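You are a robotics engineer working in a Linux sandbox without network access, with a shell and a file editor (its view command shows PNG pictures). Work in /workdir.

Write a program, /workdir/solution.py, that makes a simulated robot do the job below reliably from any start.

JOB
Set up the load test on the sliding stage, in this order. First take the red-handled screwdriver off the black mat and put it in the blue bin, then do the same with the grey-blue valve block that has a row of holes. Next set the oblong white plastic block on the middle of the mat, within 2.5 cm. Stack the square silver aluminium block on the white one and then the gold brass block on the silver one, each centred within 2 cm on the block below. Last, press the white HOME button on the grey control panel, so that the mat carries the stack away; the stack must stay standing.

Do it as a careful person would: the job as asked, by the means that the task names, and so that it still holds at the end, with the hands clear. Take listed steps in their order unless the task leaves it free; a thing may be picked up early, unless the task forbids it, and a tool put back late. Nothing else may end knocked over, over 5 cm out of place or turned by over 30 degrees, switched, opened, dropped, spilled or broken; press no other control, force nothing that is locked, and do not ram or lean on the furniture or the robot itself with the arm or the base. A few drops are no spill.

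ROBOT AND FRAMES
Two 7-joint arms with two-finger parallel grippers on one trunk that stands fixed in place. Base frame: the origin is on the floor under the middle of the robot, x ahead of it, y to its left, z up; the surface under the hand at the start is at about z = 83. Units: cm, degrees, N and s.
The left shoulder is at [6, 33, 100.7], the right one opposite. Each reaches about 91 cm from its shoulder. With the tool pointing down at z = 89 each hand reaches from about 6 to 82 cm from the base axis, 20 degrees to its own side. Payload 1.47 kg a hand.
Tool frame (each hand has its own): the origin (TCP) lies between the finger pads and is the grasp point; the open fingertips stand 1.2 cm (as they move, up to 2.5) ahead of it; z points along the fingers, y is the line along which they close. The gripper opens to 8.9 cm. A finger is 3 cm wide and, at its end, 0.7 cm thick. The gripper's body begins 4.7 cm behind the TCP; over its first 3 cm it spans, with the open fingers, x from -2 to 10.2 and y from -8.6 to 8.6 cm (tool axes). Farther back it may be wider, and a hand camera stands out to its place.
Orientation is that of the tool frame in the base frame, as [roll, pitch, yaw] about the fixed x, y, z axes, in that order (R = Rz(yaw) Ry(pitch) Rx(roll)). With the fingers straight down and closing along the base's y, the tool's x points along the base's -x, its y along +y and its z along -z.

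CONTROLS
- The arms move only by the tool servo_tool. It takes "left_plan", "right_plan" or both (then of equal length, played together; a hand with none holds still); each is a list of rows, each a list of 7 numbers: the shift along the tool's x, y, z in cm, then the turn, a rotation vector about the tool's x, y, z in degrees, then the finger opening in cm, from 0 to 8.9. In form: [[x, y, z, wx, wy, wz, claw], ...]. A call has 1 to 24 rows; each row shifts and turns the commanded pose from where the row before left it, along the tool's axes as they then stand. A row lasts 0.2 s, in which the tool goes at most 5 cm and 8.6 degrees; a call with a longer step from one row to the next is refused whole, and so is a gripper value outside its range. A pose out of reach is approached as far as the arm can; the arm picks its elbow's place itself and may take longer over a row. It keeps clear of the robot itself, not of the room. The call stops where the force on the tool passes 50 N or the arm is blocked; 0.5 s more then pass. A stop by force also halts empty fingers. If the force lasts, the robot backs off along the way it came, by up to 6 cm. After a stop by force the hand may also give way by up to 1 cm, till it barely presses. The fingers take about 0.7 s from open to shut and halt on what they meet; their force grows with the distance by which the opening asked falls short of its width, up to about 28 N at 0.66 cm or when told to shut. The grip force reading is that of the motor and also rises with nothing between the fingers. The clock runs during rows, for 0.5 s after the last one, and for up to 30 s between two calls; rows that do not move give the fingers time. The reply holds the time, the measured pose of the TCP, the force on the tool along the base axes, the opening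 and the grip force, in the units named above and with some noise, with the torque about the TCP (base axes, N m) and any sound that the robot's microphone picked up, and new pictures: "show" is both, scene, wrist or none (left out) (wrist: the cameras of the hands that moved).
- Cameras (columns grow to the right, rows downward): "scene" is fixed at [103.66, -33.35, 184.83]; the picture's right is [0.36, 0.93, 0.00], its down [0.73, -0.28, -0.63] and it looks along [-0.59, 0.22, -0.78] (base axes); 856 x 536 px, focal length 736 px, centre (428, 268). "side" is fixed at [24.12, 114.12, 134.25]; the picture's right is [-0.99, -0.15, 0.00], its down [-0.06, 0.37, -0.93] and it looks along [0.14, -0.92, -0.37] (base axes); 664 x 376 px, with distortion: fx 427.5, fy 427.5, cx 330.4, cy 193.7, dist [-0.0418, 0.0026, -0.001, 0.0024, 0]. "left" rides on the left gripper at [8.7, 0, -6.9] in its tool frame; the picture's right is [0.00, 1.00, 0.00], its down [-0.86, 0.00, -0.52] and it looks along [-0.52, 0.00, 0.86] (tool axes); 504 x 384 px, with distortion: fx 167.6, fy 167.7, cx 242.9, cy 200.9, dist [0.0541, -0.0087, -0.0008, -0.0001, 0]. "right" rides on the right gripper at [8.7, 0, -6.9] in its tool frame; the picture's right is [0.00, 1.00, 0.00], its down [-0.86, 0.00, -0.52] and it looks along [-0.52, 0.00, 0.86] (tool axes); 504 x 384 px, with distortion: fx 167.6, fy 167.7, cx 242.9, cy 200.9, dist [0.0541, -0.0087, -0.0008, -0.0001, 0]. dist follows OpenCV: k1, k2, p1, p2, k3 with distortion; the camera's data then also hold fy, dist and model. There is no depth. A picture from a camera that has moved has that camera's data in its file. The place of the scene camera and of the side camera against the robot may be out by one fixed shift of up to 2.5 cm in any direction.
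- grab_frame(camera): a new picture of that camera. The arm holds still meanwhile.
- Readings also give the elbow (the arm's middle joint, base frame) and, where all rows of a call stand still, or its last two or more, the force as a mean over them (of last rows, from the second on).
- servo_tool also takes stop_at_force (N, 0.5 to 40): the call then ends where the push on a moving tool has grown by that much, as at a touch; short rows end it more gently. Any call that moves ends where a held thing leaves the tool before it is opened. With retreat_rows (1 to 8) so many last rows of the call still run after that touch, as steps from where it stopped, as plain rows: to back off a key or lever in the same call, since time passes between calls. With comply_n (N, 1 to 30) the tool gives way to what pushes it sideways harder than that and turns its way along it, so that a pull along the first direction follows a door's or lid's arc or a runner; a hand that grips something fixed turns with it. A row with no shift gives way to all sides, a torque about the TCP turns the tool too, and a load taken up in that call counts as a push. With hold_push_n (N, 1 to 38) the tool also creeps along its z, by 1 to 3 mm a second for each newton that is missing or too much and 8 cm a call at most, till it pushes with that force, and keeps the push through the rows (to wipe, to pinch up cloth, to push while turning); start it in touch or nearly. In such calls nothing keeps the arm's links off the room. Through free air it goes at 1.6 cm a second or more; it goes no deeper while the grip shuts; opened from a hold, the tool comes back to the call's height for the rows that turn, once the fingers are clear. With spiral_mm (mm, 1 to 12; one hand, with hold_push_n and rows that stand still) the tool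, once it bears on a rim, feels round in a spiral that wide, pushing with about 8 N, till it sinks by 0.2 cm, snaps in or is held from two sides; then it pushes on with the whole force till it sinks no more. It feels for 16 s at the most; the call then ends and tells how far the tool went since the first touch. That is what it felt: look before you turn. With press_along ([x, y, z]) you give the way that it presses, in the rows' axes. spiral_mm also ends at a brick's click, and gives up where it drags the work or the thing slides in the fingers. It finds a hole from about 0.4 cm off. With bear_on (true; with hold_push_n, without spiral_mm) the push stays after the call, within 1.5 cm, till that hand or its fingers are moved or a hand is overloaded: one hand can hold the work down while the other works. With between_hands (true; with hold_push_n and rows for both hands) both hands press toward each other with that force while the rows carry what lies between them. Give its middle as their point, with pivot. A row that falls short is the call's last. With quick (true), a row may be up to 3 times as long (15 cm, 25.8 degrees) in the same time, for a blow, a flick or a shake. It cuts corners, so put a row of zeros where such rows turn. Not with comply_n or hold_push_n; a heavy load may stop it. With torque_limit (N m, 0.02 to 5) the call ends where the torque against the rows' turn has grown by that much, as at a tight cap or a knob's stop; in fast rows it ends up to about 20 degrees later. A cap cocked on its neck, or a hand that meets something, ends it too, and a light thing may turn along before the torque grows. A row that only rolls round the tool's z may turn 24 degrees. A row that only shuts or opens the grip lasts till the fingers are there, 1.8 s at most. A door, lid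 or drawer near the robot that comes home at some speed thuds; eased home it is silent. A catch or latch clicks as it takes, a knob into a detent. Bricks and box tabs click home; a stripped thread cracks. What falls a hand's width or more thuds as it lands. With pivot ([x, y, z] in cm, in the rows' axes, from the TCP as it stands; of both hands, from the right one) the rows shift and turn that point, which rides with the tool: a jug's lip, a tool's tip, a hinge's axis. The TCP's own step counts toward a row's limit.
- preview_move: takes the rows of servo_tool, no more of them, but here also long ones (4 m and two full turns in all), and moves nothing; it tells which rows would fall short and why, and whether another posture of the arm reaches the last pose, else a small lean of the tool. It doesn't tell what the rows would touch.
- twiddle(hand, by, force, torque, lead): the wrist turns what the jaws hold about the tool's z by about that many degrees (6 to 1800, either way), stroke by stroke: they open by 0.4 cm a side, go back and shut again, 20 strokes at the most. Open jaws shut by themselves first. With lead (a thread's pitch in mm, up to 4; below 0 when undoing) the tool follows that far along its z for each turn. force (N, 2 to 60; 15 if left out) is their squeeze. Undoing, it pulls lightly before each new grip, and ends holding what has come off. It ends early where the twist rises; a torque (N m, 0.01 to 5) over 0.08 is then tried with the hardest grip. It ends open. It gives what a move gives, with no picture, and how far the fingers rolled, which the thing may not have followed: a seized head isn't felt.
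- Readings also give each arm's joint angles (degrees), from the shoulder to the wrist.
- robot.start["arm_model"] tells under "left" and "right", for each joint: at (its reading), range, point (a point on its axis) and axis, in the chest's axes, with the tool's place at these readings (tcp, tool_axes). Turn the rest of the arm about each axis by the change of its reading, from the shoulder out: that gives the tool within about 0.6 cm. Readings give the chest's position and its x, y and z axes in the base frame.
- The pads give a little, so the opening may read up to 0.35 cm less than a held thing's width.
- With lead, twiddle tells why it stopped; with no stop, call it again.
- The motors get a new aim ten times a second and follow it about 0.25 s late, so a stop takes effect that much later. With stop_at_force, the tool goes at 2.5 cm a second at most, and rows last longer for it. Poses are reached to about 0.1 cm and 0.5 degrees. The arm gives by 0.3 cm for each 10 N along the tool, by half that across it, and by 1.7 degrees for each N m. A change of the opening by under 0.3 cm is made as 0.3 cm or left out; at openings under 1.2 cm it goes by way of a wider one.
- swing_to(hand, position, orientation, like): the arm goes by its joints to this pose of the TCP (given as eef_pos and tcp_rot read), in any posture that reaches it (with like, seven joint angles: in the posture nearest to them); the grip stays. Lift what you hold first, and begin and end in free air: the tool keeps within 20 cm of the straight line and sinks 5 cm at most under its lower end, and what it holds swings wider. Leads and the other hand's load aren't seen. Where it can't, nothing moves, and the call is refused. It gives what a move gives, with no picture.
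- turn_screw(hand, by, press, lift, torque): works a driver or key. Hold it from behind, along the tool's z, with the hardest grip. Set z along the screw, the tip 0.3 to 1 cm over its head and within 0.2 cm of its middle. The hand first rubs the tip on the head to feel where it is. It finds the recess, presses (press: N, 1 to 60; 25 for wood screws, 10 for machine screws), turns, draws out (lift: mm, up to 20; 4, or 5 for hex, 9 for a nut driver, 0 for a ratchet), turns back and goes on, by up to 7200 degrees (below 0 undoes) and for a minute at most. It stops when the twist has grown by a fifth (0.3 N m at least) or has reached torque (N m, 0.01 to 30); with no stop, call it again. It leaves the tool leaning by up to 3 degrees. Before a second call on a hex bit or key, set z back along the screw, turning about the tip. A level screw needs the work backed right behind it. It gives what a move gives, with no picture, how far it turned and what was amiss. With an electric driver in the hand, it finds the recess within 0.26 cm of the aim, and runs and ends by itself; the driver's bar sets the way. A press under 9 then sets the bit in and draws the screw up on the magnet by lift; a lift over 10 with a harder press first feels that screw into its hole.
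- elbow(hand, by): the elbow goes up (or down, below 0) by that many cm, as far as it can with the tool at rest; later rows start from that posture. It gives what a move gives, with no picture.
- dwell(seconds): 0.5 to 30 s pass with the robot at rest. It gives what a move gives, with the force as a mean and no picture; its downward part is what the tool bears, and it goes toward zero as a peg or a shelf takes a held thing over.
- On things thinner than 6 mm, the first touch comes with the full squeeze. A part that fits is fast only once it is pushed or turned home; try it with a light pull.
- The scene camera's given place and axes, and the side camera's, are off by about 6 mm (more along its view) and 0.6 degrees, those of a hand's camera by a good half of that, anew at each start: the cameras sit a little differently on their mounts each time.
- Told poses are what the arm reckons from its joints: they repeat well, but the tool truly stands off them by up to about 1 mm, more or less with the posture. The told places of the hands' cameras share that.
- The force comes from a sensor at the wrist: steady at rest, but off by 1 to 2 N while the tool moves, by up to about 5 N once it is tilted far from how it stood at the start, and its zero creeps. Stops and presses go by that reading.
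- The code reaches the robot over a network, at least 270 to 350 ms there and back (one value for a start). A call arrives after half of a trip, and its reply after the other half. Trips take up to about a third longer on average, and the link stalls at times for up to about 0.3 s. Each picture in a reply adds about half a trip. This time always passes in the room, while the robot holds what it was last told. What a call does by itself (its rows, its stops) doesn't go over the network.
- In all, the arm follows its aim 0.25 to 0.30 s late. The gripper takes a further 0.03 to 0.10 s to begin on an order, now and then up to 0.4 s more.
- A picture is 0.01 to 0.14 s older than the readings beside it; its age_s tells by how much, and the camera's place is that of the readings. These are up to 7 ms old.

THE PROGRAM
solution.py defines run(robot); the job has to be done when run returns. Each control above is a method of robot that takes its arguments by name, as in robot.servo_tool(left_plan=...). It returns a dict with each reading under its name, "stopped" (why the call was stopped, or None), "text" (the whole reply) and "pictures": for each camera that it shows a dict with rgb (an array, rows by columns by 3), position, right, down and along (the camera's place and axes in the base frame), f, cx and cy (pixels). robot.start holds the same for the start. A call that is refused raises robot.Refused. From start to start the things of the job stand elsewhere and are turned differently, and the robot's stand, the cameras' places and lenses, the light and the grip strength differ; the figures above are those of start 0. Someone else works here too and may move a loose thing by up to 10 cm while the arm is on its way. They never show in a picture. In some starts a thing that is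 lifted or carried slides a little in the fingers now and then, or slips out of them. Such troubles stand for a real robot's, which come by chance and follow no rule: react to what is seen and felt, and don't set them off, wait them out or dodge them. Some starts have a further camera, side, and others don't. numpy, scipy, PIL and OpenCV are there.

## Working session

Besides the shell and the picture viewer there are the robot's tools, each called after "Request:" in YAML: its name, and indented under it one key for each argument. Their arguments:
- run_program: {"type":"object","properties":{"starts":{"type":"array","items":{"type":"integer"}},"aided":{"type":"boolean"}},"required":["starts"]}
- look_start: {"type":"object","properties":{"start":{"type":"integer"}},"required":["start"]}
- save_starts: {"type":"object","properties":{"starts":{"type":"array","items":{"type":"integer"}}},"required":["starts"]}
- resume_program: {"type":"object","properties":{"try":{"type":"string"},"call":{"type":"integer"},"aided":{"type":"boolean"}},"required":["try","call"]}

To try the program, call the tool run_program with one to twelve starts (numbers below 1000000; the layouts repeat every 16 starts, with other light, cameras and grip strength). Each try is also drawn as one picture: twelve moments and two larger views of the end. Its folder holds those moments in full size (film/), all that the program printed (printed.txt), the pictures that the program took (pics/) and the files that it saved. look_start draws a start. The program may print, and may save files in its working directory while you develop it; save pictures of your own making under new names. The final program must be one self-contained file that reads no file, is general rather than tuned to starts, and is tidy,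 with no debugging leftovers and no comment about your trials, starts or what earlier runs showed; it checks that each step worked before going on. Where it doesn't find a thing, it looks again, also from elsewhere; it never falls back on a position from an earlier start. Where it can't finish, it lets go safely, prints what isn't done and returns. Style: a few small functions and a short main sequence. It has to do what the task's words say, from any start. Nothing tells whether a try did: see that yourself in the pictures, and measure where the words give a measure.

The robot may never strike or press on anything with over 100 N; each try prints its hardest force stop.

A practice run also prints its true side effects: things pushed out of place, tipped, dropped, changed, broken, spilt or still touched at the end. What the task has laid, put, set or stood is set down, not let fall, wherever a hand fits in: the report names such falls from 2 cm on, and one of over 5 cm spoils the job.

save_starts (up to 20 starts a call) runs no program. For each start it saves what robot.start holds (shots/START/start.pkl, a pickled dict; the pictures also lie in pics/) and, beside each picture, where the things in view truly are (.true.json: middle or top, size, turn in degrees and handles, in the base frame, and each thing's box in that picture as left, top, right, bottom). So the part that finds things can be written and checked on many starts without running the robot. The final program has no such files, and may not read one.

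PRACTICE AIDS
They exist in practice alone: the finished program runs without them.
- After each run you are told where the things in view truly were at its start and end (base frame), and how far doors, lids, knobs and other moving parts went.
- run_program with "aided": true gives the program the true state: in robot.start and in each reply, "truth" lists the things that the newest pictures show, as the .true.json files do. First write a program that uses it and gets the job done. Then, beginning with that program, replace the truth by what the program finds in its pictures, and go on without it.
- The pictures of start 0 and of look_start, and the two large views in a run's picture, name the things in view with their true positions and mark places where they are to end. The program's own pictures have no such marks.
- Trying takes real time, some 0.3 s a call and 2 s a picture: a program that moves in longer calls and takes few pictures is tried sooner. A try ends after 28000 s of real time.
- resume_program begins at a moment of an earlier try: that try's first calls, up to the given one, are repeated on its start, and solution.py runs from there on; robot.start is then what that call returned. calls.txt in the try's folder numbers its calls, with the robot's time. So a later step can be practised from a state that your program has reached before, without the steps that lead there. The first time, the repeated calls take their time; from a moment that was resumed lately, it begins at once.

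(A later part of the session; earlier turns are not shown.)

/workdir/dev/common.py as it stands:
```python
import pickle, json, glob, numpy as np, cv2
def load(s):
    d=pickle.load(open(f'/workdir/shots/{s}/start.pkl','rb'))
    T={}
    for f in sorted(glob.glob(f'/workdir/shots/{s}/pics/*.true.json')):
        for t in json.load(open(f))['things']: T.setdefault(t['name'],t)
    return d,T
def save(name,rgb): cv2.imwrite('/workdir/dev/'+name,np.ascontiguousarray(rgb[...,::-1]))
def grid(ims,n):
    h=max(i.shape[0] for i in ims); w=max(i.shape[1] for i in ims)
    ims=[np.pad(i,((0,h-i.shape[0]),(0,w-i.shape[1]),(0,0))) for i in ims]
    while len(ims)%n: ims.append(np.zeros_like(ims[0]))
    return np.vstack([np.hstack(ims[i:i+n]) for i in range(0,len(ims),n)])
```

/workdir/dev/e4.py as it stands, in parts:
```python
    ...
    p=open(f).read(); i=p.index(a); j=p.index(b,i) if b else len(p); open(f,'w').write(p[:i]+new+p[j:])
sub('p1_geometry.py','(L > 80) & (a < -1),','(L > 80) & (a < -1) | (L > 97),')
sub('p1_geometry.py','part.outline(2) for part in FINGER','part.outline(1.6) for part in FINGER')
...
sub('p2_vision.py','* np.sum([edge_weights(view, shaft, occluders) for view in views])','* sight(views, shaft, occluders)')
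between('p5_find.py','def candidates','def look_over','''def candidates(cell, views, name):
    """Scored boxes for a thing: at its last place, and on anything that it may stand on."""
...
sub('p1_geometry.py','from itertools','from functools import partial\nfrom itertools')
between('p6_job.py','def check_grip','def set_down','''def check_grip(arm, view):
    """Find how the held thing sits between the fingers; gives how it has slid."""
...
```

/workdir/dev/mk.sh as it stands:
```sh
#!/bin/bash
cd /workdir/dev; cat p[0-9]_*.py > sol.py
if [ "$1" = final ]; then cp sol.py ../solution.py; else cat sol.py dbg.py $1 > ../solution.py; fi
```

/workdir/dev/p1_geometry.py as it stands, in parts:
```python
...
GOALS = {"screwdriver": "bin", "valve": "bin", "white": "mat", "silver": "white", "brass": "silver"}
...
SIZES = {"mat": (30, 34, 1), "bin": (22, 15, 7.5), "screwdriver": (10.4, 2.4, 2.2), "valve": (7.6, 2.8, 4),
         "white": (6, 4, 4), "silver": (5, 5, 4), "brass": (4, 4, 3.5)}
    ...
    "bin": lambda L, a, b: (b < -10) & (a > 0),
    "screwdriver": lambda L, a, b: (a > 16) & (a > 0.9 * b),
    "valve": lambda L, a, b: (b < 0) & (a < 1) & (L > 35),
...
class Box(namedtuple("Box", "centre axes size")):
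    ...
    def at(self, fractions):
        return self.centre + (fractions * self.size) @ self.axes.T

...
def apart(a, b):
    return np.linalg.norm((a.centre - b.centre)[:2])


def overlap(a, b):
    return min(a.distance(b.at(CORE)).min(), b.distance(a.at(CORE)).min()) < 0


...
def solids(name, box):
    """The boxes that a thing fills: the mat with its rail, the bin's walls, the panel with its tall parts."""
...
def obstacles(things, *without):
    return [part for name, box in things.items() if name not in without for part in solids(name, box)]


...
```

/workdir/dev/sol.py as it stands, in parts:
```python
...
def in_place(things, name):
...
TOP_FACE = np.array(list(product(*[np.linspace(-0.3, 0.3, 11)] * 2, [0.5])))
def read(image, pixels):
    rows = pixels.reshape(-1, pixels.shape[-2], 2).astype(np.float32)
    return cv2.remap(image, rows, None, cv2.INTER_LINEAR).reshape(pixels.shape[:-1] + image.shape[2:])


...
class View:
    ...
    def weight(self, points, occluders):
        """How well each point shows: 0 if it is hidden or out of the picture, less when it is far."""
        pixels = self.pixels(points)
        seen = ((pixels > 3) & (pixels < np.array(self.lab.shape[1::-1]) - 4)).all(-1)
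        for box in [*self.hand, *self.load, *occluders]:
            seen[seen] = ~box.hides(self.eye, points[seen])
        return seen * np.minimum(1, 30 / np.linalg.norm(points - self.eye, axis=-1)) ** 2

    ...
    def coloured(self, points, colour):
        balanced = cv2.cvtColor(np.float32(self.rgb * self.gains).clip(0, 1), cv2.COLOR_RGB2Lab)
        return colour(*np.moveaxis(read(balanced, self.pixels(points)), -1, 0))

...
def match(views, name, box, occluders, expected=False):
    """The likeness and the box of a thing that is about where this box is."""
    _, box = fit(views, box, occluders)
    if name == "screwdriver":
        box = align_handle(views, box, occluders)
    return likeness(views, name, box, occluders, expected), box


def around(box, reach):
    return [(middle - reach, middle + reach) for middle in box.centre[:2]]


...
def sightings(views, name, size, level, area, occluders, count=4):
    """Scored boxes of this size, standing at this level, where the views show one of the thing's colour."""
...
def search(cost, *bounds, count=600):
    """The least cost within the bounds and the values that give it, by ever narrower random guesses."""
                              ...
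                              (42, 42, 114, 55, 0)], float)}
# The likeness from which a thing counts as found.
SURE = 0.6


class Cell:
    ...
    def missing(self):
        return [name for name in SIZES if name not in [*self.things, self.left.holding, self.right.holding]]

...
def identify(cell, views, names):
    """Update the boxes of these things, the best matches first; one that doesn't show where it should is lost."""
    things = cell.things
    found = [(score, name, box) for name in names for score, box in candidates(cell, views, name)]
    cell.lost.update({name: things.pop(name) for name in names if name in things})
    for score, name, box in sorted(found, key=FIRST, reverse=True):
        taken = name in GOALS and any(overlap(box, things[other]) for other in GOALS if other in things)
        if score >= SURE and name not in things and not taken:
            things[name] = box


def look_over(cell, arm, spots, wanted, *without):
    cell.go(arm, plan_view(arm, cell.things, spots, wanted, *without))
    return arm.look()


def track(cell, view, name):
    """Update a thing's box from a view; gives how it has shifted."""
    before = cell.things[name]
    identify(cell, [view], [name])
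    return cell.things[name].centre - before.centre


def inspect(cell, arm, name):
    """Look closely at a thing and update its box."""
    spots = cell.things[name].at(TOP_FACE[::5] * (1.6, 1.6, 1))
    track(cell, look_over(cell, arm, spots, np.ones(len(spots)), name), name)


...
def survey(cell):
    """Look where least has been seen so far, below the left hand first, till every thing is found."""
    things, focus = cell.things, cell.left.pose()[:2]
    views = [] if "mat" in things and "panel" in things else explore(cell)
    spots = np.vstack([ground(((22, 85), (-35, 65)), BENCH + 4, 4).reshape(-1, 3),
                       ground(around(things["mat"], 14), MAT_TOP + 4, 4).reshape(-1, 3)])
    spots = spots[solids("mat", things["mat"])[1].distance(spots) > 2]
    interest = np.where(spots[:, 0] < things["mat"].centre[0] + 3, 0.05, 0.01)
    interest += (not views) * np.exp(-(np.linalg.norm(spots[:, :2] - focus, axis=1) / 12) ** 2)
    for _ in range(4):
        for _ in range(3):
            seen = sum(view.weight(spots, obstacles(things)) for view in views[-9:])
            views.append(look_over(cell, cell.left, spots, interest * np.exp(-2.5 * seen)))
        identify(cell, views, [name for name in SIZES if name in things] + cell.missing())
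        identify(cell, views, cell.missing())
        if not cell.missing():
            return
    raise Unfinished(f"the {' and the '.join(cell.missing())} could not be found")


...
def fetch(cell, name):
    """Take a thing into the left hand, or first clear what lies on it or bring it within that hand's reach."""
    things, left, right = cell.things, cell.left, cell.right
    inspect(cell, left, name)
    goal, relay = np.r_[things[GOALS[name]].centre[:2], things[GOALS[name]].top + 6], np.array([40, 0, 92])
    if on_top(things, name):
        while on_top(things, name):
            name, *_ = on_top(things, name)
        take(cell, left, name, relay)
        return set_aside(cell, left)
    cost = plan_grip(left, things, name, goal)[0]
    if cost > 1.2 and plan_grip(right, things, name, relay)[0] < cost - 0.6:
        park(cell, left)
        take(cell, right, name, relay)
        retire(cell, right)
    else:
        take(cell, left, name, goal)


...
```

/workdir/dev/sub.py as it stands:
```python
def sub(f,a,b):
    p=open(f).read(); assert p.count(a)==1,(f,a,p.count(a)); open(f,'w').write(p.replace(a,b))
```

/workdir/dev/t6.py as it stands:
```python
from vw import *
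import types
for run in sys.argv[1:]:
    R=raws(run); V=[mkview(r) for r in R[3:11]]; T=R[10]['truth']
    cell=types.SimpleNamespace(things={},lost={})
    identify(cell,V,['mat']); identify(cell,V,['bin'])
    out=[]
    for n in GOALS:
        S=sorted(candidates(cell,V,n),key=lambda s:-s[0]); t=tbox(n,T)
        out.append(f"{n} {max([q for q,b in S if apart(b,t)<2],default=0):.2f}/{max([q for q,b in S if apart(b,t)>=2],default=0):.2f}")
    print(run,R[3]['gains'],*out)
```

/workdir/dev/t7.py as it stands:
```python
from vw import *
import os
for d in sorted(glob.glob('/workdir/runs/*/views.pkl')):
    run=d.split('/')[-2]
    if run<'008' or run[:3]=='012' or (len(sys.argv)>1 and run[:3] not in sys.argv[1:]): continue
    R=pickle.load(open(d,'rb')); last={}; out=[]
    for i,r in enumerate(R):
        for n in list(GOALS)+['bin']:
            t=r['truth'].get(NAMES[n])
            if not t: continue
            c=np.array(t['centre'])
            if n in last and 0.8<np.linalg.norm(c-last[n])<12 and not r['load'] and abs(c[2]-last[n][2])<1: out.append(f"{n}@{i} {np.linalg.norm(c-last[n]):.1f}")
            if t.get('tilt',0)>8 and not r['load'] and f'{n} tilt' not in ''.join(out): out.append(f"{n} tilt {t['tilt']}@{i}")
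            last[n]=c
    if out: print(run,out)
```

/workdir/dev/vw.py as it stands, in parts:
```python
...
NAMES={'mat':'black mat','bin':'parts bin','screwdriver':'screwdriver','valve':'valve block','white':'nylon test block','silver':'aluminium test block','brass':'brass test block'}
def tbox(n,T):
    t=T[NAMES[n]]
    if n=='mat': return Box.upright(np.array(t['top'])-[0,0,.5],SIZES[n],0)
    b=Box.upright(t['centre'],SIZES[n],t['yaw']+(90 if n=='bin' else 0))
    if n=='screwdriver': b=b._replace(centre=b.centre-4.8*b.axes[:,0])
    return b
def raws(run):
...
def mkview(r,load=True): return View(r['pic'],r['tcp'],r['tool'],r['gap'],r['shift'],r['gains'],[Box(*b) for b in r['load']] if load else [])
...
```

View /workdir/dev/z.png

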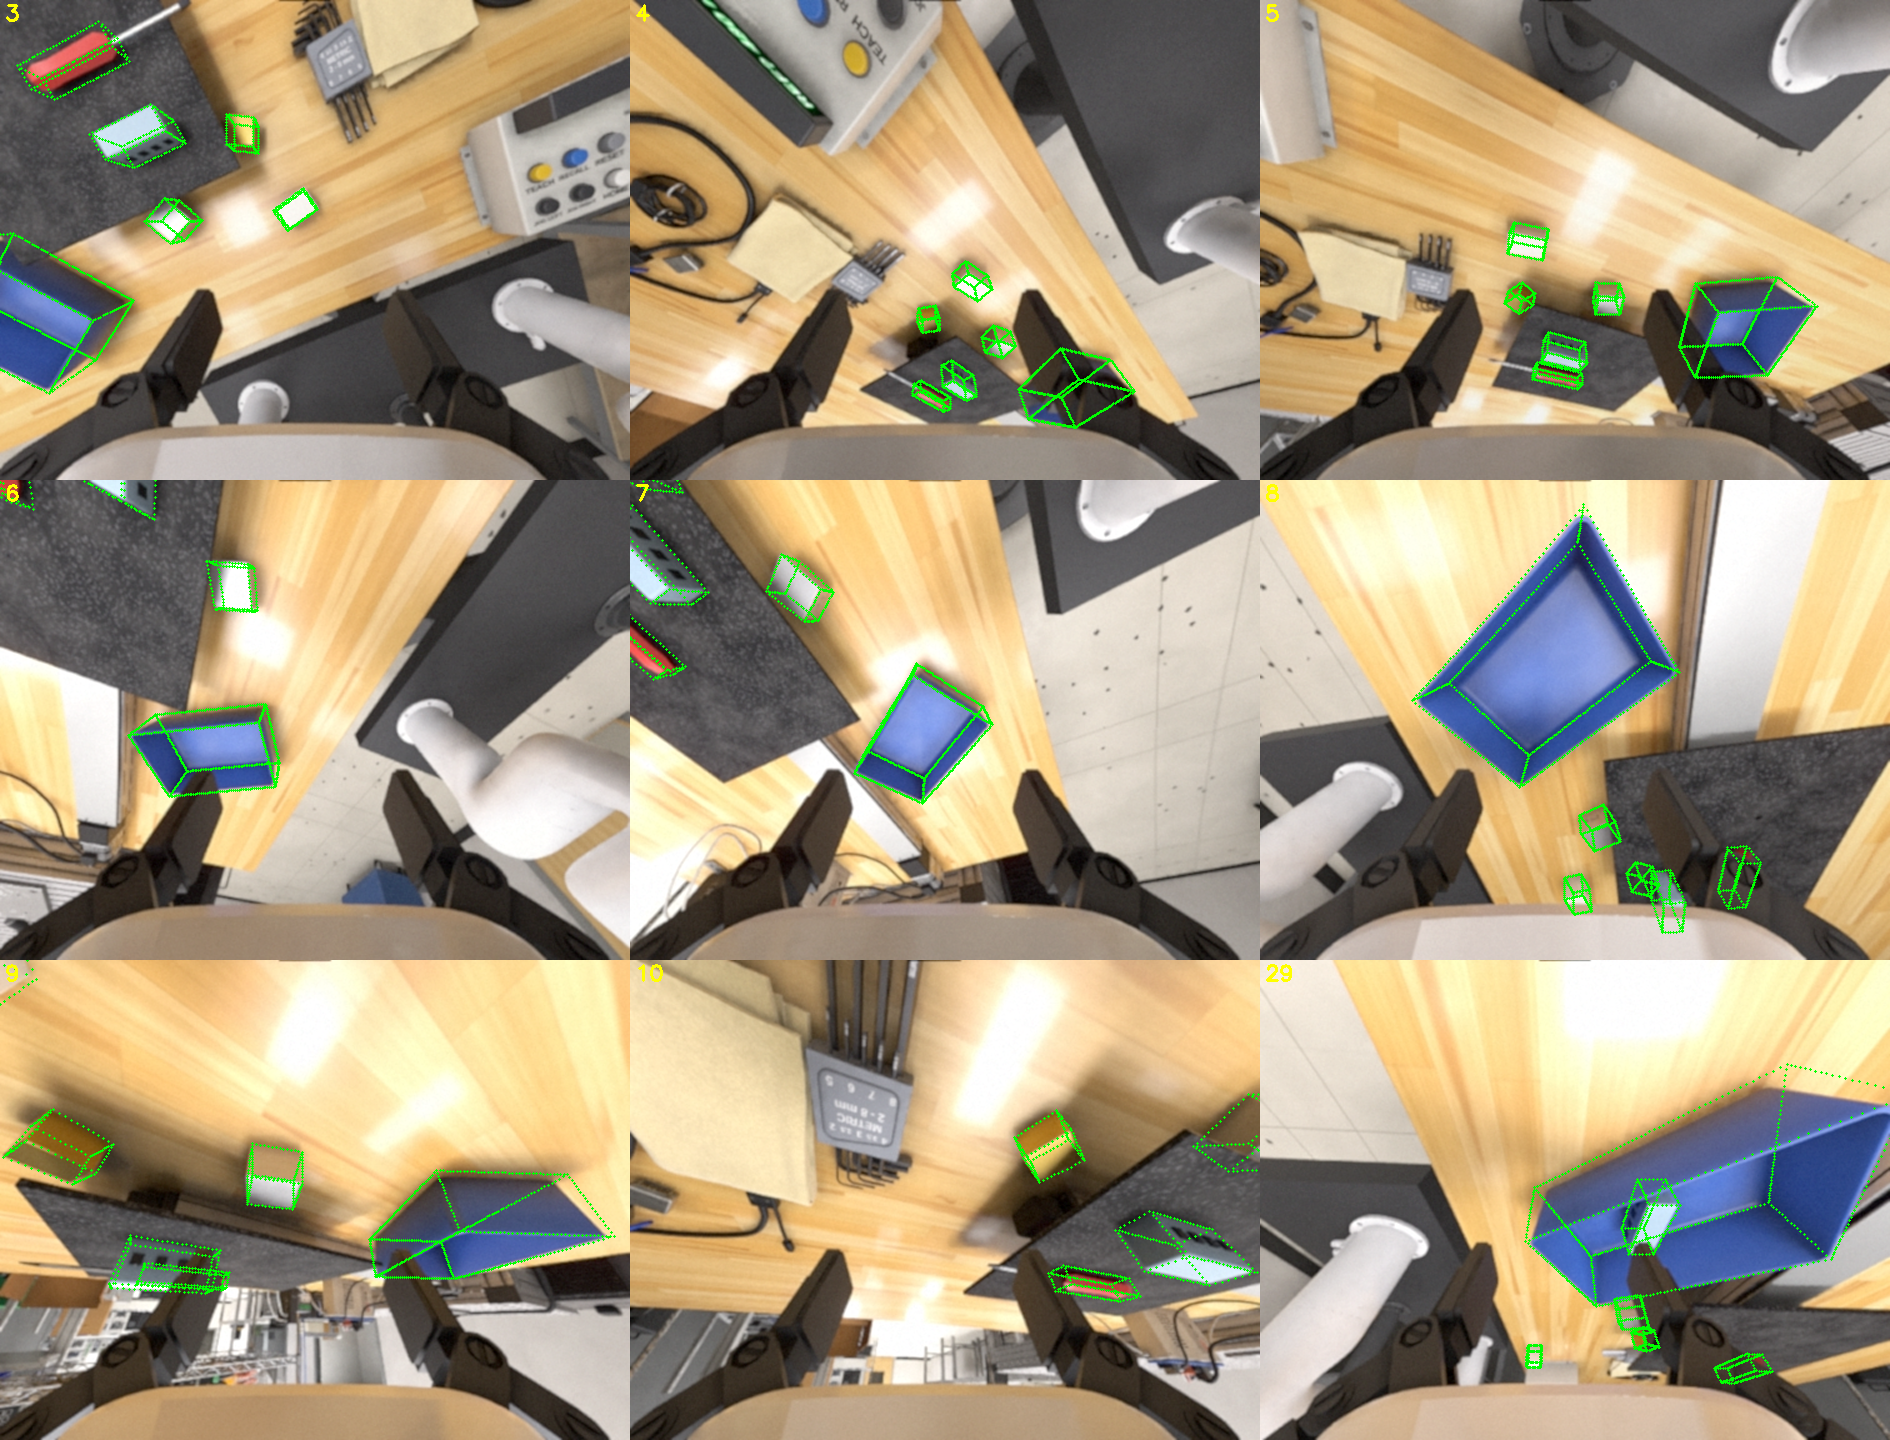

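```bash
cd /workdir/dev; cat > t9.py <<'E'
from vw import *
rows={n:[] for n in ('screwdriver','sd_bin','valve','valve_bin','bin')}
for d in sorted(glob.glob('/workdir/runs/*/views.pkl')):
    run=d.split('/')[-2]
    if run<'008' or run[:3]=='012': continue
    R=raws(run)[:40]
    for r in R[3:]:
        if r['load'] or r['side']!='left': continue
        T=r['truth']
        if NAMES['bin'] not in T or NAMES['mat'] not in T: continue
        v=None
        for n in ('screwdriver','valve','bin'):
            if NAMES[n] not in T: continue
            b=tbox(n,T); face=b.at(TOP_FACE)
            if np.linalg.norm(b.centre-r['tcp'])>22: continue
            v=v or mkview(r)
            occ=[p for m in ('bin','mat','valve') if m!=n and NAMES[m] in T for p in solids(m,tbox(m,T))]
            w=v.weight(face,occ)>0
            if w.mean()<.6: continue
            lab=v.coloured(face,lambda L,a,b:np.stack([L,a,b],-1))[w]
            k=n if n=='bin' or b.centre[2]>90 else {'screwdriver':'sd_bin','valve':'valve_bin'}[n]
            rows[k].append(np.median(lab,0))
for k,v in rows.items():
    print(k,len(v)); print(np.percentile(v,[0,2,10,50,90,98,100],axis=0).T.round())
E
time python t9.py
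```

```text
screwdriver 153
[[19. 22. 30. 44. 60. 65. 68.]
 [27. 33. 37. 45. 55. 62. 67.]
 [17. 21. 24. 30. 37. 44. 48.]]
sd_bin 99
[[ 28.  29.  34.  41.  52.  58.  60.]
 [ 14.  31.  37.  46.  54.  57.  64.]
 [-38.   8.  19.  26.  33.  38.  41.]]
valve 263
[[ 31.  36.  43.  58.  84.  92.  96.]
 [ -7.  -6.  -5.  -4.  -3.  -2.   0.]
 [-10.  -9.  -7.  -5.  -1.   0.   7.]]
valve_bin 58
[[ 48.  53.  57.  69.  91.  98.  99.]
 [ -8.  -7.  -5.  -4.  -3.  -3.  -3.]
 [-10. -10.  -9.  -7.  -4.  -2.  -1.]]
bin 162
[[ 10.  17.  21.  28.  40.  49.  54.]
 [  7.   8.   9.  11.  14.  15.  16.]
 [-49. -44. -40. -32. -25. -21. -19.]]
real	0m31.504s
user	0m27.897s
sys	0m2.368s
```

```bash
cd /workdir/dev; python - <<'E'
from sub import sub
sub('p1_geometry.py','"screwdriver": lambda L, a, b: (a > 16) & (a > 0.9 * b),','"screwdriver": lambda L, a, b: (a > 16) & (a > 0.9 * b) & (b > 0),')
E
./mk.sh; ls -d ../runs/01[3-8]*/ | wc -l; R=$(ls ../runs | grep "^01[34678]" ); A=$(echo "$R" | awk 'NR%2'); B=$(echo "$R" | awk 'NR%2==0'); export OMP_NUM_THREADS=1 OPENBLAS_NUM_THREADS=1; (timeout 570 python t6.py $A > a.txt 2>&1 & timeout 570 python t6.py $B > b.txt 2>&1; wait); cat a.txt b.txt | sort | cut -c1-170
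```

```text
38
```

```bash
cd /workdir/dev; R=$(ls ../runs | grep "^01[34678]" ); A=$(echo "$R" | awk 'NR%2'); B=$(echo "$R" | awk 'NR%2==0'); export OMP_NUM_THREADS=1 OPENBLAS_NUM_THREADS=1; (python -u t6.py $A > a.txt 2>&1 & python -u t6.py $B > b.txt 2>&1; wait); cat a.txt b.txt | sort | cut -c1-170
```

```text
Still running in the background as job /tmp/bash_jobs.1000/70b39c3f788c (pid 6286).
```

```bash
cat /tmp/bash_jobs.1000/70b39c3f788c/stdout
```

```text
013_start100 [1.   1.01 1.07] screwdriver 0.80/0.06 valve 0.87/0.12 white 1.01/0.35 silver 1.05/0.23 brass 0.99/0.42
013_start102 [1.   1.03 1.  ] screwdriver 0.87/0.02 valve 1.01/0.12 white 1.05/0.37 silver 1.09/0.33 brass 0.97/0.41
013_start104 [1.05 1.01 1.  ] screwdriver 0.96/0.58 valve 0.95/0.19 white 1.02/0.39 silver 1.07/0.27 brass 1.02/0.60
013_start106 [1.   1.02 1.05] screwdriver 1.03/-0.00 valve 0.93/0.29 white 1.11/0.35 silver 1.11/0.29 brass 0.96/0.43
013_start97 [1.15 1.08 1.  ] screwdriver 0.84/0.02 valve 0.97/0.05 white 1.09/0.41 silver 1.07/0.45 brass 1.07/0.40
013_start99 [1.09 1.07 1.  ] screwdriver 0.92/0.09 valve 0.72/0.03 white 1.02/0.27 silver 0.77/0.24 brass 1.04/0.38
014_start100 [1.   1.01 1.07] screwdriver 0.96/0.02 valve 0.92/0.23 white 1.04/0.38 silver 1.04/0.25 brass 0.99/0.46
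014_start101 [1.02 1.   1.02] screwdriver 1.13/0.06 valve 1.07/0.08 white 1.08/0.38 silver 1.11/0.36 brass 1.07/0.14
014_start107 [1.08 1.04 1.  ] screwdriver 0.89/-0.03 valve 0.94/0.34 white 1.15/0.74 silver 0.97/0.37 brass 0.98/0.83
014_start109 [1.   1.05 1.08] screwdriver 0.85/0.09 valve 0.93/0.24 white 1.05/0.39 silver 1.00/0.30 brass 0.88/0.69
014_start110 [1.   1.17 1.26] screwdriver 1.05/0.00 valve 1.04/0.22 white 1.06/0.40 silver 1.11/0.33 brass 0.94/0.41
014_start111 [1.   1.02 1.03] screwdriver 0.87/0.09 valve 0.90/0.21 white 1.14/0.49 silver 0.91/0.35 brass 0.98/0.42
016_start110 [1.   1.17 1.26] screwdriver 0.82/0.00 valve 1.00/0.09 white 1.10/0.44 silver 1.02/0.33 brass 0.98/0.43
016_start306 [1.02 1.   1.02] screwdriver 0.99/-0.01 valve 1.08/0.20 white 1.13/0.53 silver 0.89/0.38 brass 0.70/0.39
016_start307 [1.04 1.   1.  ] screwdriver 0.91/-0.02 valve 0.89/0.22 white 1.05/0.29 silver 0.75/0.27 brass 1.05/0.40
016_start311 [1. 1. 1.] screwdriver 0.90/0.05 valve 0.99/0.06 white 1.16/0.37 silver 0.79/0.29 brass 0.85/0.53
016_start312 [1.06 1.03 1.  ] screwdriver 1.10/0.17 valve 0.98/0.24 white 1.03/0.52 silver 1.07/0.42 brass 0.97/0.50
016_start313 [1.06 1.05 1.  ] screwdriver 1.03/0.04 valve 0.85/0.13 white 1.06/0.45 silver 0.98/0.35 brass 0.96/0.41
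016_start316 [1.1  1.04 1.  ] screwdriver 1.02/0.05 valve 1.04/0.20 white 1.05/0.55 silver 0.97/0.52 brass 1.04/0.32
016_start317 [1.03 1.03 1.  ] screwdriver 0.93/-0.04 valve 1.04/0.26 white 1.23/0.50 silver 1.09/0.28 brass 0.86/0.63
017_start405 [1.01 1.01 1.  ] screwdriver 0.86/0.28 valve 0.98/0.06 white 1.14/0.31 silver 1.11/0.35 brass 0.97/0.40
017_start407 [1.24 1.1  1.  ] screwdriver 0.89/0.56 valve 1.03/0.22 white 1.19/0.33 silver 0.92/0.29 brass 1.03/0.56
017_start408 [1.08 1.04 1.  ] screwdriver 0.94/-0.01 valve 0.95/0.03 white 1.11/0.65 silver 1.10/0.29 brass 1.04/0.61
017_start409 [1.12 1.05 1.  ] screwdriver 1.05/0.02 valve 1.00/0.21 white 1.10/0.37 silver 1.03/0.36 brass 0.92/0.43
017_start412 [1.04 1.04 1.  ] screwdriver 0.96/0.04 valve 0.93/0.07 white 1.15/0.39 silver 1.03/0.41 brass 1.10/0.57
017_start425 [1.   1.06 1.07] screwdriver 0.89/-0.01 valve 0.99/0.32 white 1.04/0.58 silver 0.97/0.44 brass 0.80/0.41
018_start496 [1.05 1.01 1.  ] screwdriver 0.70/0.56 valve 0.55/0.21 white 0.66/0.44 silver 0.73/0.32 brass 0.62/0.33
018_start497 [1.07 1.02 1.  ] screwdriver 0.75/0.03 valve 1.00/0.16 white 1.11/0.32 silver 1.07/0.28 brass 0.99/0.36
018_start498 [1.1  1.08 1.  ] screwdriver 0.81/0.08 valve 0.94/0.28 white 1.03/0.46 silver 0.95/0.53 brass 0.91/0.29
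018_start499 [1.01 1.03 1.  ] screwdriver 0.94/0.43 valve 0.92/0.05 white 0.95/0.39 silver 0.69/0.20 brass 1.01/0.39
018_start500 [1.   1.02 1.02] screwdriver 0.92/0.04 valve 0.94/0.08 white 1.12/0.35 silver 1.06/0.34 brass 0.97/0.60
018_start502 [1.17 1.09 1.  ] screwdriver 0.87/0.04 valve 0.78/0.28 white 0.96/0.36 silver 0.95/0.28 brass 0.88/0.41
018_start506 [1.09 1.05 1.  ] screwdriver 0.87/0.17 valve 0.93/0.13 white 1.14/0.48 silver 1.08/0.28 brass 1.03/0.33
018_start507 [1.19 1.09 1.  ] screwdriver 0.84/0.04 valve 0.73/0.03 white 1.03/0.54 silver 0.85/0.51 brass 0.89/0.49
018_start509 [1.07 1.05 1.  ] screwdriver 1.13/-0.00 valve 1.11/0.24 white 1.20/0.51 silver 1.08/0.28 brass 0.86/0.60
018_start510 [1.   1.04 1.05] screwdriver 0.88/0.10 valve 0.94/0.23 white 1.06/0.46 silver 1.02/0.40 brass 0.90/0.43
018_start511 [1.   1.01 1.03] screwdriver 0.91/-0.03 valve 0.93/0.34 white 1.11/0.53 silver 0.93/0.31 brass 0.94/0.41
018_start515 [1.18 1.1  1.  ] screwdriver 0.89/0.04 valve 0.96/0.23 white 0.97/0.29 silver 0.73/0.23 brass 0.99/0.36
```

```bash
cd /workdir/dev; cut -c1-170 ../runs/018_start496/log.txt | grep -v "plan_\|take" | head -75; python vw.py 018_start496 3 5 7 8 9 10
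```

```text
[10]   view 0 right [ 39. -21. 114. -40.   3.] [  24.  -24.   -1.  112.   -3.   91. -117.] el 129.0
[14]   view 1 right [ 34. -42. 112. -89.   4.] [  4. -37. -11. 124. -11.  92. -97.] el 127.0
[17]   view 2 right [ 31. -50. 116. -89.   3.] [   2.  -35.  -21.  114.  -14.   98. -108.] el 127.0
[17] camera_shift [ 0.38  0.42 -0.08] (0s)
[17] white_balance [1.   1.06 1.09] (0s)
[23]   view 3 left [ 41.   6. 112. 156. -21.] [  6. -27.  27. 121.  10.  63.   5.] el 129.0
[29]   view 4 left [ 40. -14. 110.  48.   1.] [ 31.  26.  35.  64. -16.  94. -70.] el 125.0
[33]   view 5 left [ 36.   7. 110.  24.   1.] [  11.  -19.   26.  112.    7.   84. -122.] el 130.0
[38]   view 6 left [ 41.  30. 114. 114.   0.] [-16. -24.  16. 111.   6.  92. -66.] el 130.0
[42]   view 7 left [ 41.  42. 114.  64.  -2.] [ -11.  -19.   -3.  108.    0.   93. -130.] el 130.0
[42] camera_shift [0.33 0.38 0.12] (0s)
[42] white_balance [1.05 1.01 1.  ] (0s)
[42] find_panel [ 27. -42.  90.] 0 (2s)
[42]   see mat n=8 0.67 [ 0.47 -0.81  0.  ] 0 | 0.32 [-3.5  -0.87  0.  ] -1
[42]   see bin n=8 1.36 [ 0.12 -0.72  0.05] -1 | 0.56 [ 2.83 -0.19  0.05] -1
[65]   view 8 left [ 57.  50. 101. 246.   9.] [-19.  18.  -3.  87.   7.  82.  43.] el 127.0
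[72]   view 9 left [ 33.  42.  97. 316.  21.] [-31. -42.  -2. 156.  21.  63.  95.] el 126.0
[84]   view 10 left [ 66.  -8.  98. 145. -22.] [ 12.  40.  33.  72. -26.  53.  12.] el 120.0
[84]   see mat n=11 0.75 [ 0.43 -0.52  0.  ] -1 | 0.40 [-2.55 -0.66  0.  ] 1
[84]   see bin n=11 1.34 [ 0.06 -0.47  0.05] -0
[84]   see screwdriver n=11 0.68 [ 0.07 -0.06  0.  ] 0 | 0.53 [-2.48 -0.57 -0.  ] 0
[84]   see valve n=11 0.54 [ 0.52 -0.12  0.  ] 1 | 0.09 [  1.81 -28.09  -8.5 ] 4
[84]   see white n=11 0.69 [ 0.31 -0.18  0.  ] -1 | 0.44 [-18.13  15.56   0.  ] 26
[84]   see silver n=11 0.73 [-0.08 -0.38  0.  ] -1 | 0.29 [ 17.76 -16.89   0.  ] -27
[84]   see brass n=11 0.73 [-0.33 -0.39  0.05] -1 | 0.32 [13.23 -2.04  0.05] 4
[84]   see valve n=11 0.54 [ 0.53 -0.12  0.  ] 1 | 0.09 [  1.81 -28.09  -8.5 ] 4
[120]   view 11 left [42. 17. 96. 25. 30.] [  -6.  -32.   39.  150.   -8.   39. -118.] el 128.0
[128]   view 12 left [ 26. -22.  97. -23.   1.] [  29.   33.   55.   86.  -28.   75. -116.] el 124.0
[140]   view 13 left [ 45. -22.  96. 150. -12.] [ 45.  34.  16.  75. -16.  62.  34.] el 122.0
[140]   see mat n=14 0.68 [0.42 0.   0.  ] -1 | 0.45 [-2.86 -0.67  0.  ] 0
[140]   see bin n=14 1.33 [ 0.05 -0.46  0.05] -0
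[140]   see screwdriver n=14 0.88 [ 0.1  -0.07  0.  ] 1 | 0.46 [-2.52 -0.45  0.  ] -2
[140]   see white n=14 0.64 [ 0.28 -0.14  0.  ] -0 | 0.06 [  5.98 -14.23   0.  ] 64
[140]   see silver n=14 0.73 [-0.19 -0.14  0.  ] 1 | -0.06 [-12.29   9.62   0.  ] 40
[140]   see brass n=14 0.85 [-0.36 -0.26  0.05] -2 | 0.17 [12.32 -0.58  0.05] 4
[140]   see valve n=14 0.54 [-0.6 -0.3  0. ] -2 | 0.07 [  1.46 -27.76  -8.5 ] -1
[140]   see valve n=14 0.54 [-0.6  -0.31  0.  ] -2 | 0.07 [  1.46 -27.76  -8.5 ] -1
[174]   view 14 left [ 64.   7. 107. 156. -11.] [16. 25. 11. 72. -5. 73.  2.] el 125.0
[182]   view 15 left [ 30.  -0. 105.  84.  13.] [ 28.  -6.  29. 108.  -5.  87. -39.] el 130.0
[189]   view 16 left [ 29.  25. 117.  33.   6.] [  30.  -44.   -3.  120.   -7.  101. -120.] el 126.0
[189]   see mat n=17 0.76 [ 0.4 -0.5  0. ] -1 | 0.35 [ 0.38 -5.6   0.  ] -0
[189]   see bin n=17 1.36 [ 0.03 -0.48  0.05] -0
[189]   see screwdriver n=17 1.06 [0.4 0.1 0. ] 1 | 0.45 [-2.15 -0.45  0.  ] -2
[189]   see white n=17 0.67 [ 0.27 -0.22  0.  ] 0 | 0.10 [  6.15 -13.39   0.  ] 64
[189]   see silver n=17 0.70 [-0.21 -0.29  0.  ] 1 | -0.00 [-10.3  -12.06   0.  ] 34
[189]   see brass n=17 0.88 [-0.25 -0.38  0.05] 0 | 0.15 [10.11  2.97  0.05] 3
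[189]   see valve n=17 0.59 [-0.68 -0.3   0.  ] -1 | 0.04 [  1.19 -28.27  -8.5 ] 2
[189]   see valve n=17 0.59 [-0.68 -0.3   0.  ] -1 | 0.04 [  1.19 -28.27  -8.5 ] 2
[223]   view 17 left [ 45.  42. 111.  90.   3.] [ 12. -16. -19. 110.  -8.  86. -95.] el 130.0
[229]   view 18 left [ 46.  40. 111.  89.   5.] [ 13. -16. -17. 110. -10.  85. -93.] el 130.0
[239]   view 19 left [ 49.  27. 118. 240.   5.] [ 10.  -2.  -4.  85.   5. 100.  67.] el 130.0
[239]   see mat n=20 0.68 [ 0.32 -0.71  0.  ] -0 | 0.39 [-2.71 -0.73  0.  ] -0
[239]   see bin n=20 1.35 [ 0.05 -0.5   0.05] -0
[239]   see screwdriver n=20 1.04 [0.33 0.13 0.  ] 2 | 0.33 [-2.46 -0.41 -0.  ] 0
[239]   see white n=20 0.67 [ 0.29 -0.21  0.  ] -0 | 0.12 [  6.15 -13.39   0.  ] 64
[239]   see silver n=20 0.68 [-0.22 -0.28  0.  ] 1 | -0.09 [-12.4   11.78   0.  ] 37
[239]   see brass n=20 0.82 [-0.26 -0.36  0.05] 0 | 0.22 [12.27 -0.6   0.05] 4
[239]   see valve n=20 0.70 [ 0.45 -0.11  0.  ] 1 | 0.03 [  1.19 -28.28  -8.5 ] 2
[239] survey  (253s)
[273]   view 20 left [ 59.  17. 102. 259.   4.] [15. 14. -0. 90.  4. 75. 92.] el 128.0
[273]   see screwdriver n=1 0.94 [-0.36  0.32  0.  ] -1 | 0.09 [-12.52 -17.72  -8.5 ] 82
[281]   view 21 left [ 66.  19. 100. 273.   0.] [ 16.  29.  -3.  73.   2.  78. 106.] el 124.0
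[281]   see screwdriver n=1 1.24 [-0.15  0.23  0.  ] -1 | 0.09 [-14.45 -17.36  -8.5 ] 82
[317]   view 22 left [ 30.  54.  96. 256.   0.] [-14. -33. -24. 146. -14.  65.  47.] el 128.0
[317] check_grip [0. 0. 0.] held [0.63 0.   1.87] err [ 0.19  0.23 -0.01] -0 (0s)
[317]   see bin n=1 1.62 [0.11 0.32 0.05] -0 | 0.59 [-4.14  2.83  0.05] 90
[339]   view 23 left [ 30.  55.  96. 256.   0.] [-13. -32. -26. 145. -15.  65.  46.] el 128.0
[339] check_grip [0. 0. 0.] held [ 0.63 -0.    1.87] err [ 0.16  0.25 -0.03] -0 (0s)
[339]   see bin n=1 1.55 [0.14 0.22 0.05] -0 | 0.68 [-4.13  2.58  0.05] 90
[346]   stop: 8 (left hand): the force on the tool changed by as much as w [ 29.69  54.78  86.33 255.7   -0.  ] F [ 0.2 -0.1  0.4] gap 2.5
[356]   view 24 left [ 30.  52.  97. 188.  12.] [  4. -28. -32. 136. -17.  80. -11.] el 129.0
[356]   see screwdriver n=1 1.02 [ 0.95  0.23 -0.4 ] -1
[362]   view 25 left [ 56.  20. 103. 186.   2.] [ 25.  10. -12.  95.   2.  77.  19.] el 129.0
[362]   see valve n=1 1.25 [0.26 0.1  0.  ] -1 | 0.03 [ 0.88 -3.53  0.  ] 89
[371]   view 26 left [ 57.  11. 101. 270.   2.] [ 38.  15. -18.  91.   7.  74. 109.] el 128.0
```

View /workdir/dev/z.png

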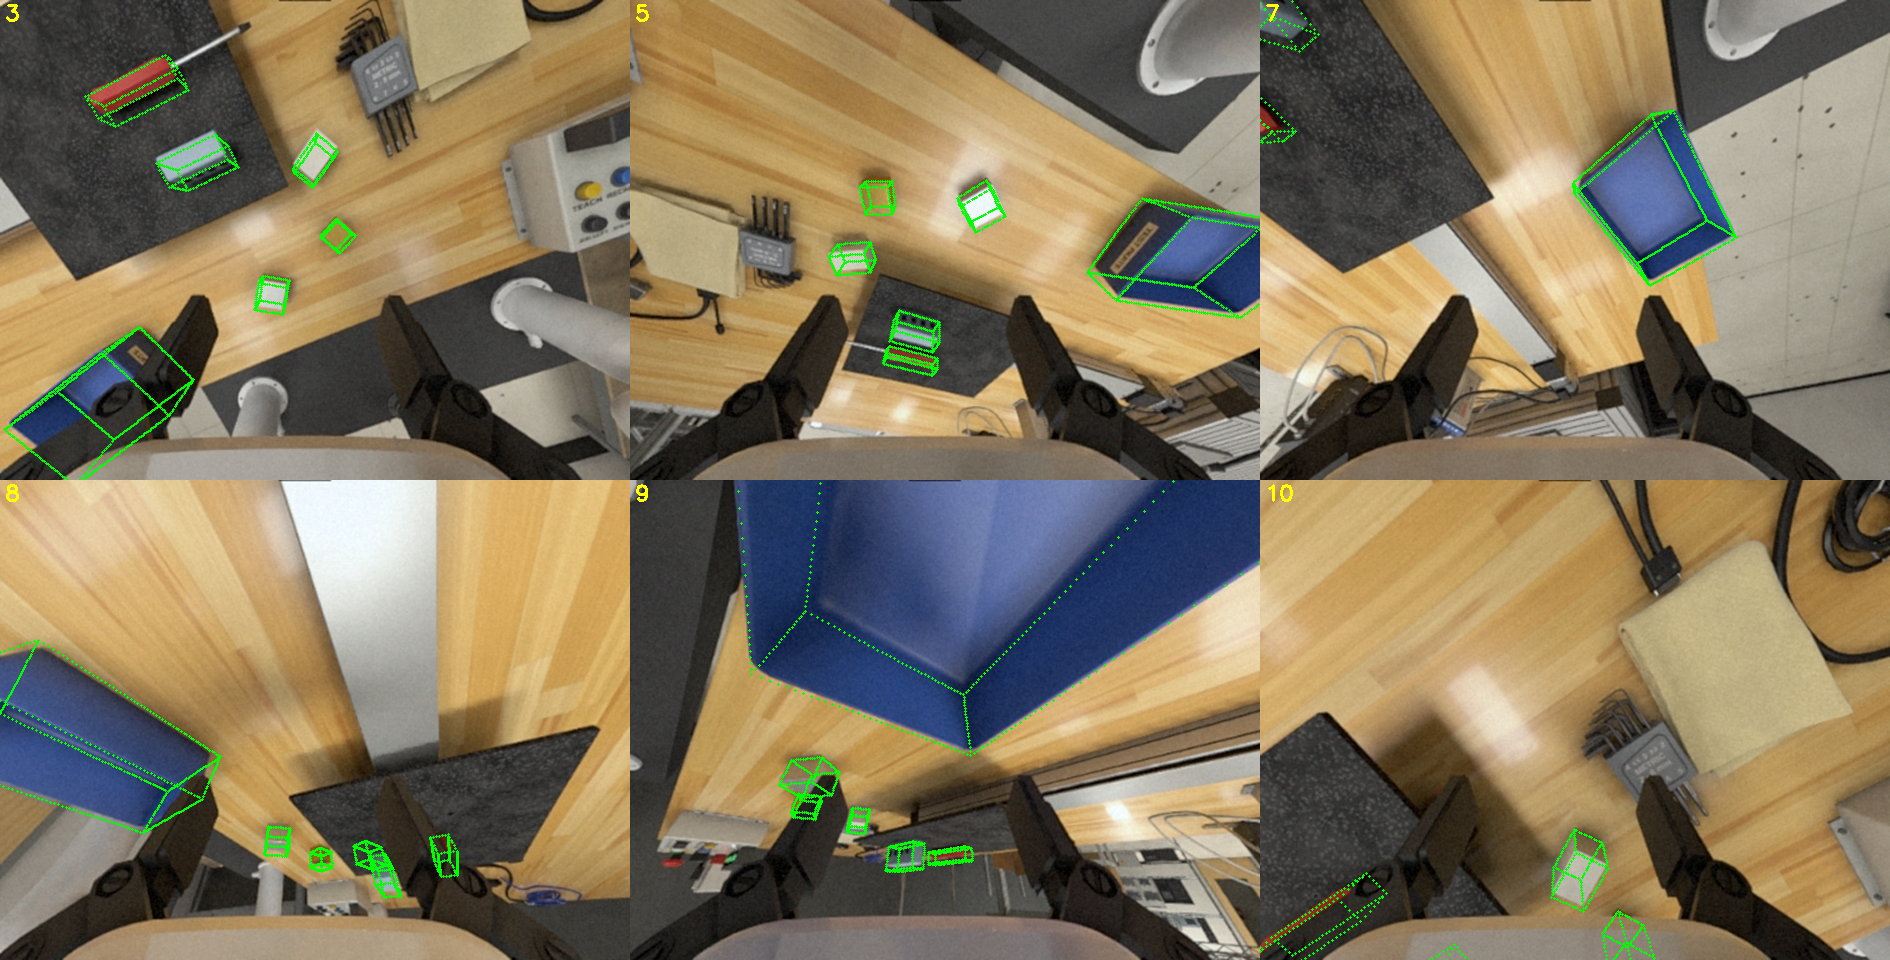

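```bash
cd /workdir/dev; cat > t10.py <<'E'
from vw import *
import re
true={n:[] for n in GOALS}; false={n:[] for n in GOALS}
for run in sys.argv[1:]:
    R=raws(run); L=open(f'/workdir/runs/{run}/log.txt').read().split('\n')
    done=set()
    for a,b,c in zip(L,L[1:],L[2:]):
        m=re.search(r'view (\d+) left',a); k=re.search(r'see (\w+) n=1',b)
        if not(m and k and 'plan_grip' in c) or k[1] in done or k[1] not in GOALS: continue
        n=k[1]; done.add(n); r=R[int(m[1])]; T=r['truth']; v=mkview(r)
        th={q:tbox(q,T) for q in NAMES if NAMES[q] in T}
        if n not in th: continue
        true[n].append(match([v],n,th[n],obstacles(th,n))[0])
        for q in GOALS:
            S=[s for s,bx in sightings([v],q,SIZES[q],th[n].foot,around(th[n],14),obstacles(th,*GOALS),count=3) if all(apart(bx,th[o])>3 and not overlap(bx,th[o]) for o in GOALS if o in th)]
            false[q].append(max(S,default=0))
for n in GOALS: print(n,len(true[n]),'true',np.percentile(true[n],[0,10,50]).round(2),'false',np.percentile(false[n],[50,90,98,100]).round(2))
E
export OMP_NUM_THREADS=1 OPENBLAS_NUM_THREADS=1; (python -u t10.py $(ls ../runs | grep "^018") > a.txt 2>&1 & python -u t10.py $(ls ../runs | grep "^01[67]") > b.txt 2>&1; wait); cat a.txt b.txt
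```

```text
screwdriver 12 true [0.09 0.61 0.87] false [0.   0.09 0.11 0.16]
valve 12 true [0.96 1.03 1.12] false [0.   0.08 0.34 0.37]
white 12 true [0.94 0.97 1.12] false [0.13 0.27 0.32 0.53]
silver 11 true [0.75 0.76 0.88] false [0.13 0.24 0.29 0.33]
brass 11 true [0.79 0.86 1.06] false [0.22 0.35 0.44 0.47]
screwdriver 14 true [0.81 0.83 0.86] false [0.03 0.11 0.31 0.48]
valve 14 true [1.05 1.08 1.11] false [0.   0.07 0.29 0.53]
white 14 true [0.95 0.99 1.06] false [0.15 0.31 0.35 0.4 ]
silver 14 true [0.74 0.81 0.94] false [0.13 0.28 0.38 0.4 ]
brass 14 true [0.88 0.92 1.03] false [0.22 0.37 0.45 0.46]
```

```bash
cd /workdir/dev; python - <<'E'
from sub import sub
f='p5_find.py'
sub(f,'''# The likeness from which a thing counts as found.
SURE = 0.6
''','''# The likeness from which a sighting is worth a close look, and from which a thing counts as found.
DOUBTFUL, SURE = 0.35, 0.6
''')
sub(f,'''    """Update the boxes of these things, the best matches first; one that doesn't show where it should is lost."""
    things = cell.things
''','''    """Update the boxes of these things, the best matches first; one that doesn't show where it should is lost.

    Gives the boxes of the doubtful sightings.
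    """
    things, doubtful = cell.things, {}
''')
sub(f,'''        if score >= SURE and name not in things and not taken:
            things[name] = box
''','''        if score >= DOUBTFUL and name not in things and not taken:
            (things if score >= SURE else doubtful).setdefault(name, box)
    return doubtful
''')
sub(f,'''def track(cell, view, name):''','''def close_view(cell, arm, box, *without):
    spots = box.at(TOP_FACE[::5] * (1.6, 1.6, 1))
    return look_over(cell, arm, spots, np.ones(len(spots)), *without)


def track(cell, view, name):''')
sub(f,'''    spots = cell.things[name].at(TOP_FACE[::5] * (1.6, 1.6, 1))
    track(cell, look_over(cell, arm, spots, np.ones(len(spots)), name), name)
''','''    track(cell, close_view(cell, arm, cell.things[name], name), name)
''')
sub(f,'''        identify(cell, views, cell.missing())
        if not''','''        for name, box in identify(cell, views, cell.missing()).items():
            views.append(close_view(cell, cell.left, box))
            identify(cell, views[-1:], [name])
        if not''')
E
./mk.sh; sed -n '/^def survey/,/^# ---/p' sol.py
```

```text
def survey(cell):
    """Look where least has been seen so far, below the left hand first, till every thing is found."""
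    things, focus = cell.things, cell.left.pose()[:2]
    views = [] if "mat" in things and "panel" in things else explore(cell)
    spots = np.vstack([ground(((22, 85), (-35, 65)), BENCH + 4, 4).reshape(-1, 3),
                       ground(around(things["mat"], 14), MAT_TOP + 4, 4).reshape(-1, 3)])
    spots = spots[solids("mat", things["mat"])[1].distance(spots) > 2]
    interest = np.where(spots[:, 0] < things["mat"].centre[0] + 3, 0.05, 0.01)
    interest += (not views) * np.exp(-(np.linalg.norm(spots[:, :2] - focus, axis=1) / 12) ** 2)
    for _ in range(4):
        for _ in range(3):
            seen = sum(view.weight(spots, obstacles(things)) for view in views[-9:])
            views.append(look_over(cell, cell.left, spots, interest * np.exp(-2.5 * seen)))
        identify(cell, views, [name for name in SIZES if name in things] + cell.missing())
        for name, box in identify(cell, views, cell.missing()).items():
            views.append(close_view(cell, cell.left, box))
            identify(cell, views[-1:], [name])
        if not cell.missing():
            return
    raise Unfinished(f"the {' and the '.join(cell.missing())} could not be found")


# ---------------------------------------------------------------- the job
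```

```bash
cd /workdir/dev; python t7.py 018 | sed "s/, 'white@[0-9]* [0-9.]*', 'silver@[0-9]* [0-9.]*', 'brass@[0-9]* [0-9.]*'//" | cut -c1-200; for r in ../runs/018*; do [ $r = ../runs/018_start498 ] && continue; echo $r $(grep "plan_set_down \(screwdriver\|valve\)" $r/log.txt | awk '{print $3,$4}') "| worst grip" $(grep plan_grip $r/log.txt | awk '{print $5}' | sort -n | tail -1) "| views" $(grep -c "  view" $r/log.txt) "| min single" $(grep "see .* n=1 " $r/log.txt | awk '{print $5,$3}' | sort -n | head -2); done
```

```text
018_start496 ['screwdriver@28 0.9']
018_start497 ['valve tilt 11@18', 'white@21 6.6']
018_start498 ['valve@31 1.2', 'bin@31 1.1']
018_start499 ['white@37 7.2', 'silver@37 7.2', 'brass@37 7.3']
018_start500 ['white@34 6.8', 'silver@34 6.9', 'brass@34 6.9']
018_start502 ['valve@11 7.5', 'screwdriver@14 8.3', 'screwdriver tilt 60@14']
018_start506 ['valve tilt 12@19', 'brass@35 4.4']
018_start507 ['valve@11 9.5', 'screwdriver@19 0.9']
018_start509 ['white@35 4.4', 'silver@35 4.4', 'brass@35 4.3']
018_start510 ['screwdriver@13 6.9']
018_start511 ['screwdriver@13 2.0', 'screwdriver tilt 60@13']
018_start515 ['screwdriver@18 1.1']
../runs/018_start496 screwdriver 1.20 screwdriver 0.95 valve 0.69 | worst grip 0.36 | views 47 | min single 0.94 screwdriver 0.95 silver
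../runs/018_start497 screwdriver 1.34 valve 0.64 | worst grip 0.43 | views 47 | min single 0.66 valve 0.92 white
../runs/018_start499 screwdriver 1.32 valve 0.65 | worst grip 2.46 | views 40 | min single 0.90 silver 0.94 silver
../runs/018_start500 screwdriver 1.11 valve 0.45 | worst grip 0.35 | views 37 | min single 0.61 silver 0.93 white
../runs/018_start502 screwdriver 1.17 screwdriver 1.30 valve 0.63 | worst grip 0.37 | views 43 | min single 0.69 white 0.85 silver
../runs/018_start506 screwdriver 1.22 valve 0.66 | worst grip 0.50 | views 49 | min single 0.72 silver 0.78 silver
../runs/018_start507 screwdriver 1.22 valve 0.63 | worst grip 0.44 | views 40 | min single 0.82 screwdriver 0.84 silver
../runs/018_start509 screwdriver 1.30 valve 0.82 | worst grip 0.36 | views 38 | min single 0.63 silver 0.83 white
../runs/018_start510 screwdriver 1.41 valve 0.82 | worst grip 0.37 | views 43 | min single 0.70 silver 0.87 screwdriver
../runs/018_start511 screwdriver 1.36 valve 0.64 | worst grip 0.37 | views 42 | min single 0.68 silver 0.86 white
../runs/018_start515 screwdriver 1.24 valve 0.65 | worst grip 2.53 | views 40 | min single 0.86 silver 0.89 silver
```

```bash
cd /workdir/dev; python t7.py | grep -o "bin@[0-9]* [0-9.]*" | sort | uniq -c | head; python - <<'E'
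from sub import sub
sub('p6_job.py','''    inspect(cell, left, name)
    goal, relay''','''    inspect(cell, left, name)
    if in_place(things, name):
        return
    goal, relay''')
E
./mk.sh; sed -n '/^def fetch/,/^def press_home/p' sol.py
```

```text
      1 bin@31 1.1
def fetch(cell, name):
    """Take a thing into the left hand, or first clear what lies on it or bring it within that hand's reach."""
    things, left, right = cell.things, cell.left, cell.right
    inspect(cell, left, name)
    if in_place(things, name):
        return
    goal, relay = np.r_[things[GOALS[name]].centre[:2], things[GOALS[name]].top + 6], np.array([40, 0, 92])
    if on_top(things, name):
        while on_top(things, name):
            name, *_ = on_top(things, name)
        take(cell, left, name, relay)
        return set_aside(cell, left)
    cost = plan_grip(left, things, name, goal)[0]
    if cost > 1.2 and plan_grip(right, things, name, relay)[0] < cost - 0.6:
        park(cell, left)
        take(cell, right, name, relay)
        retire(cell, right)
    else:
        take(cell, left, name, goal)


def press_home(cell):
```

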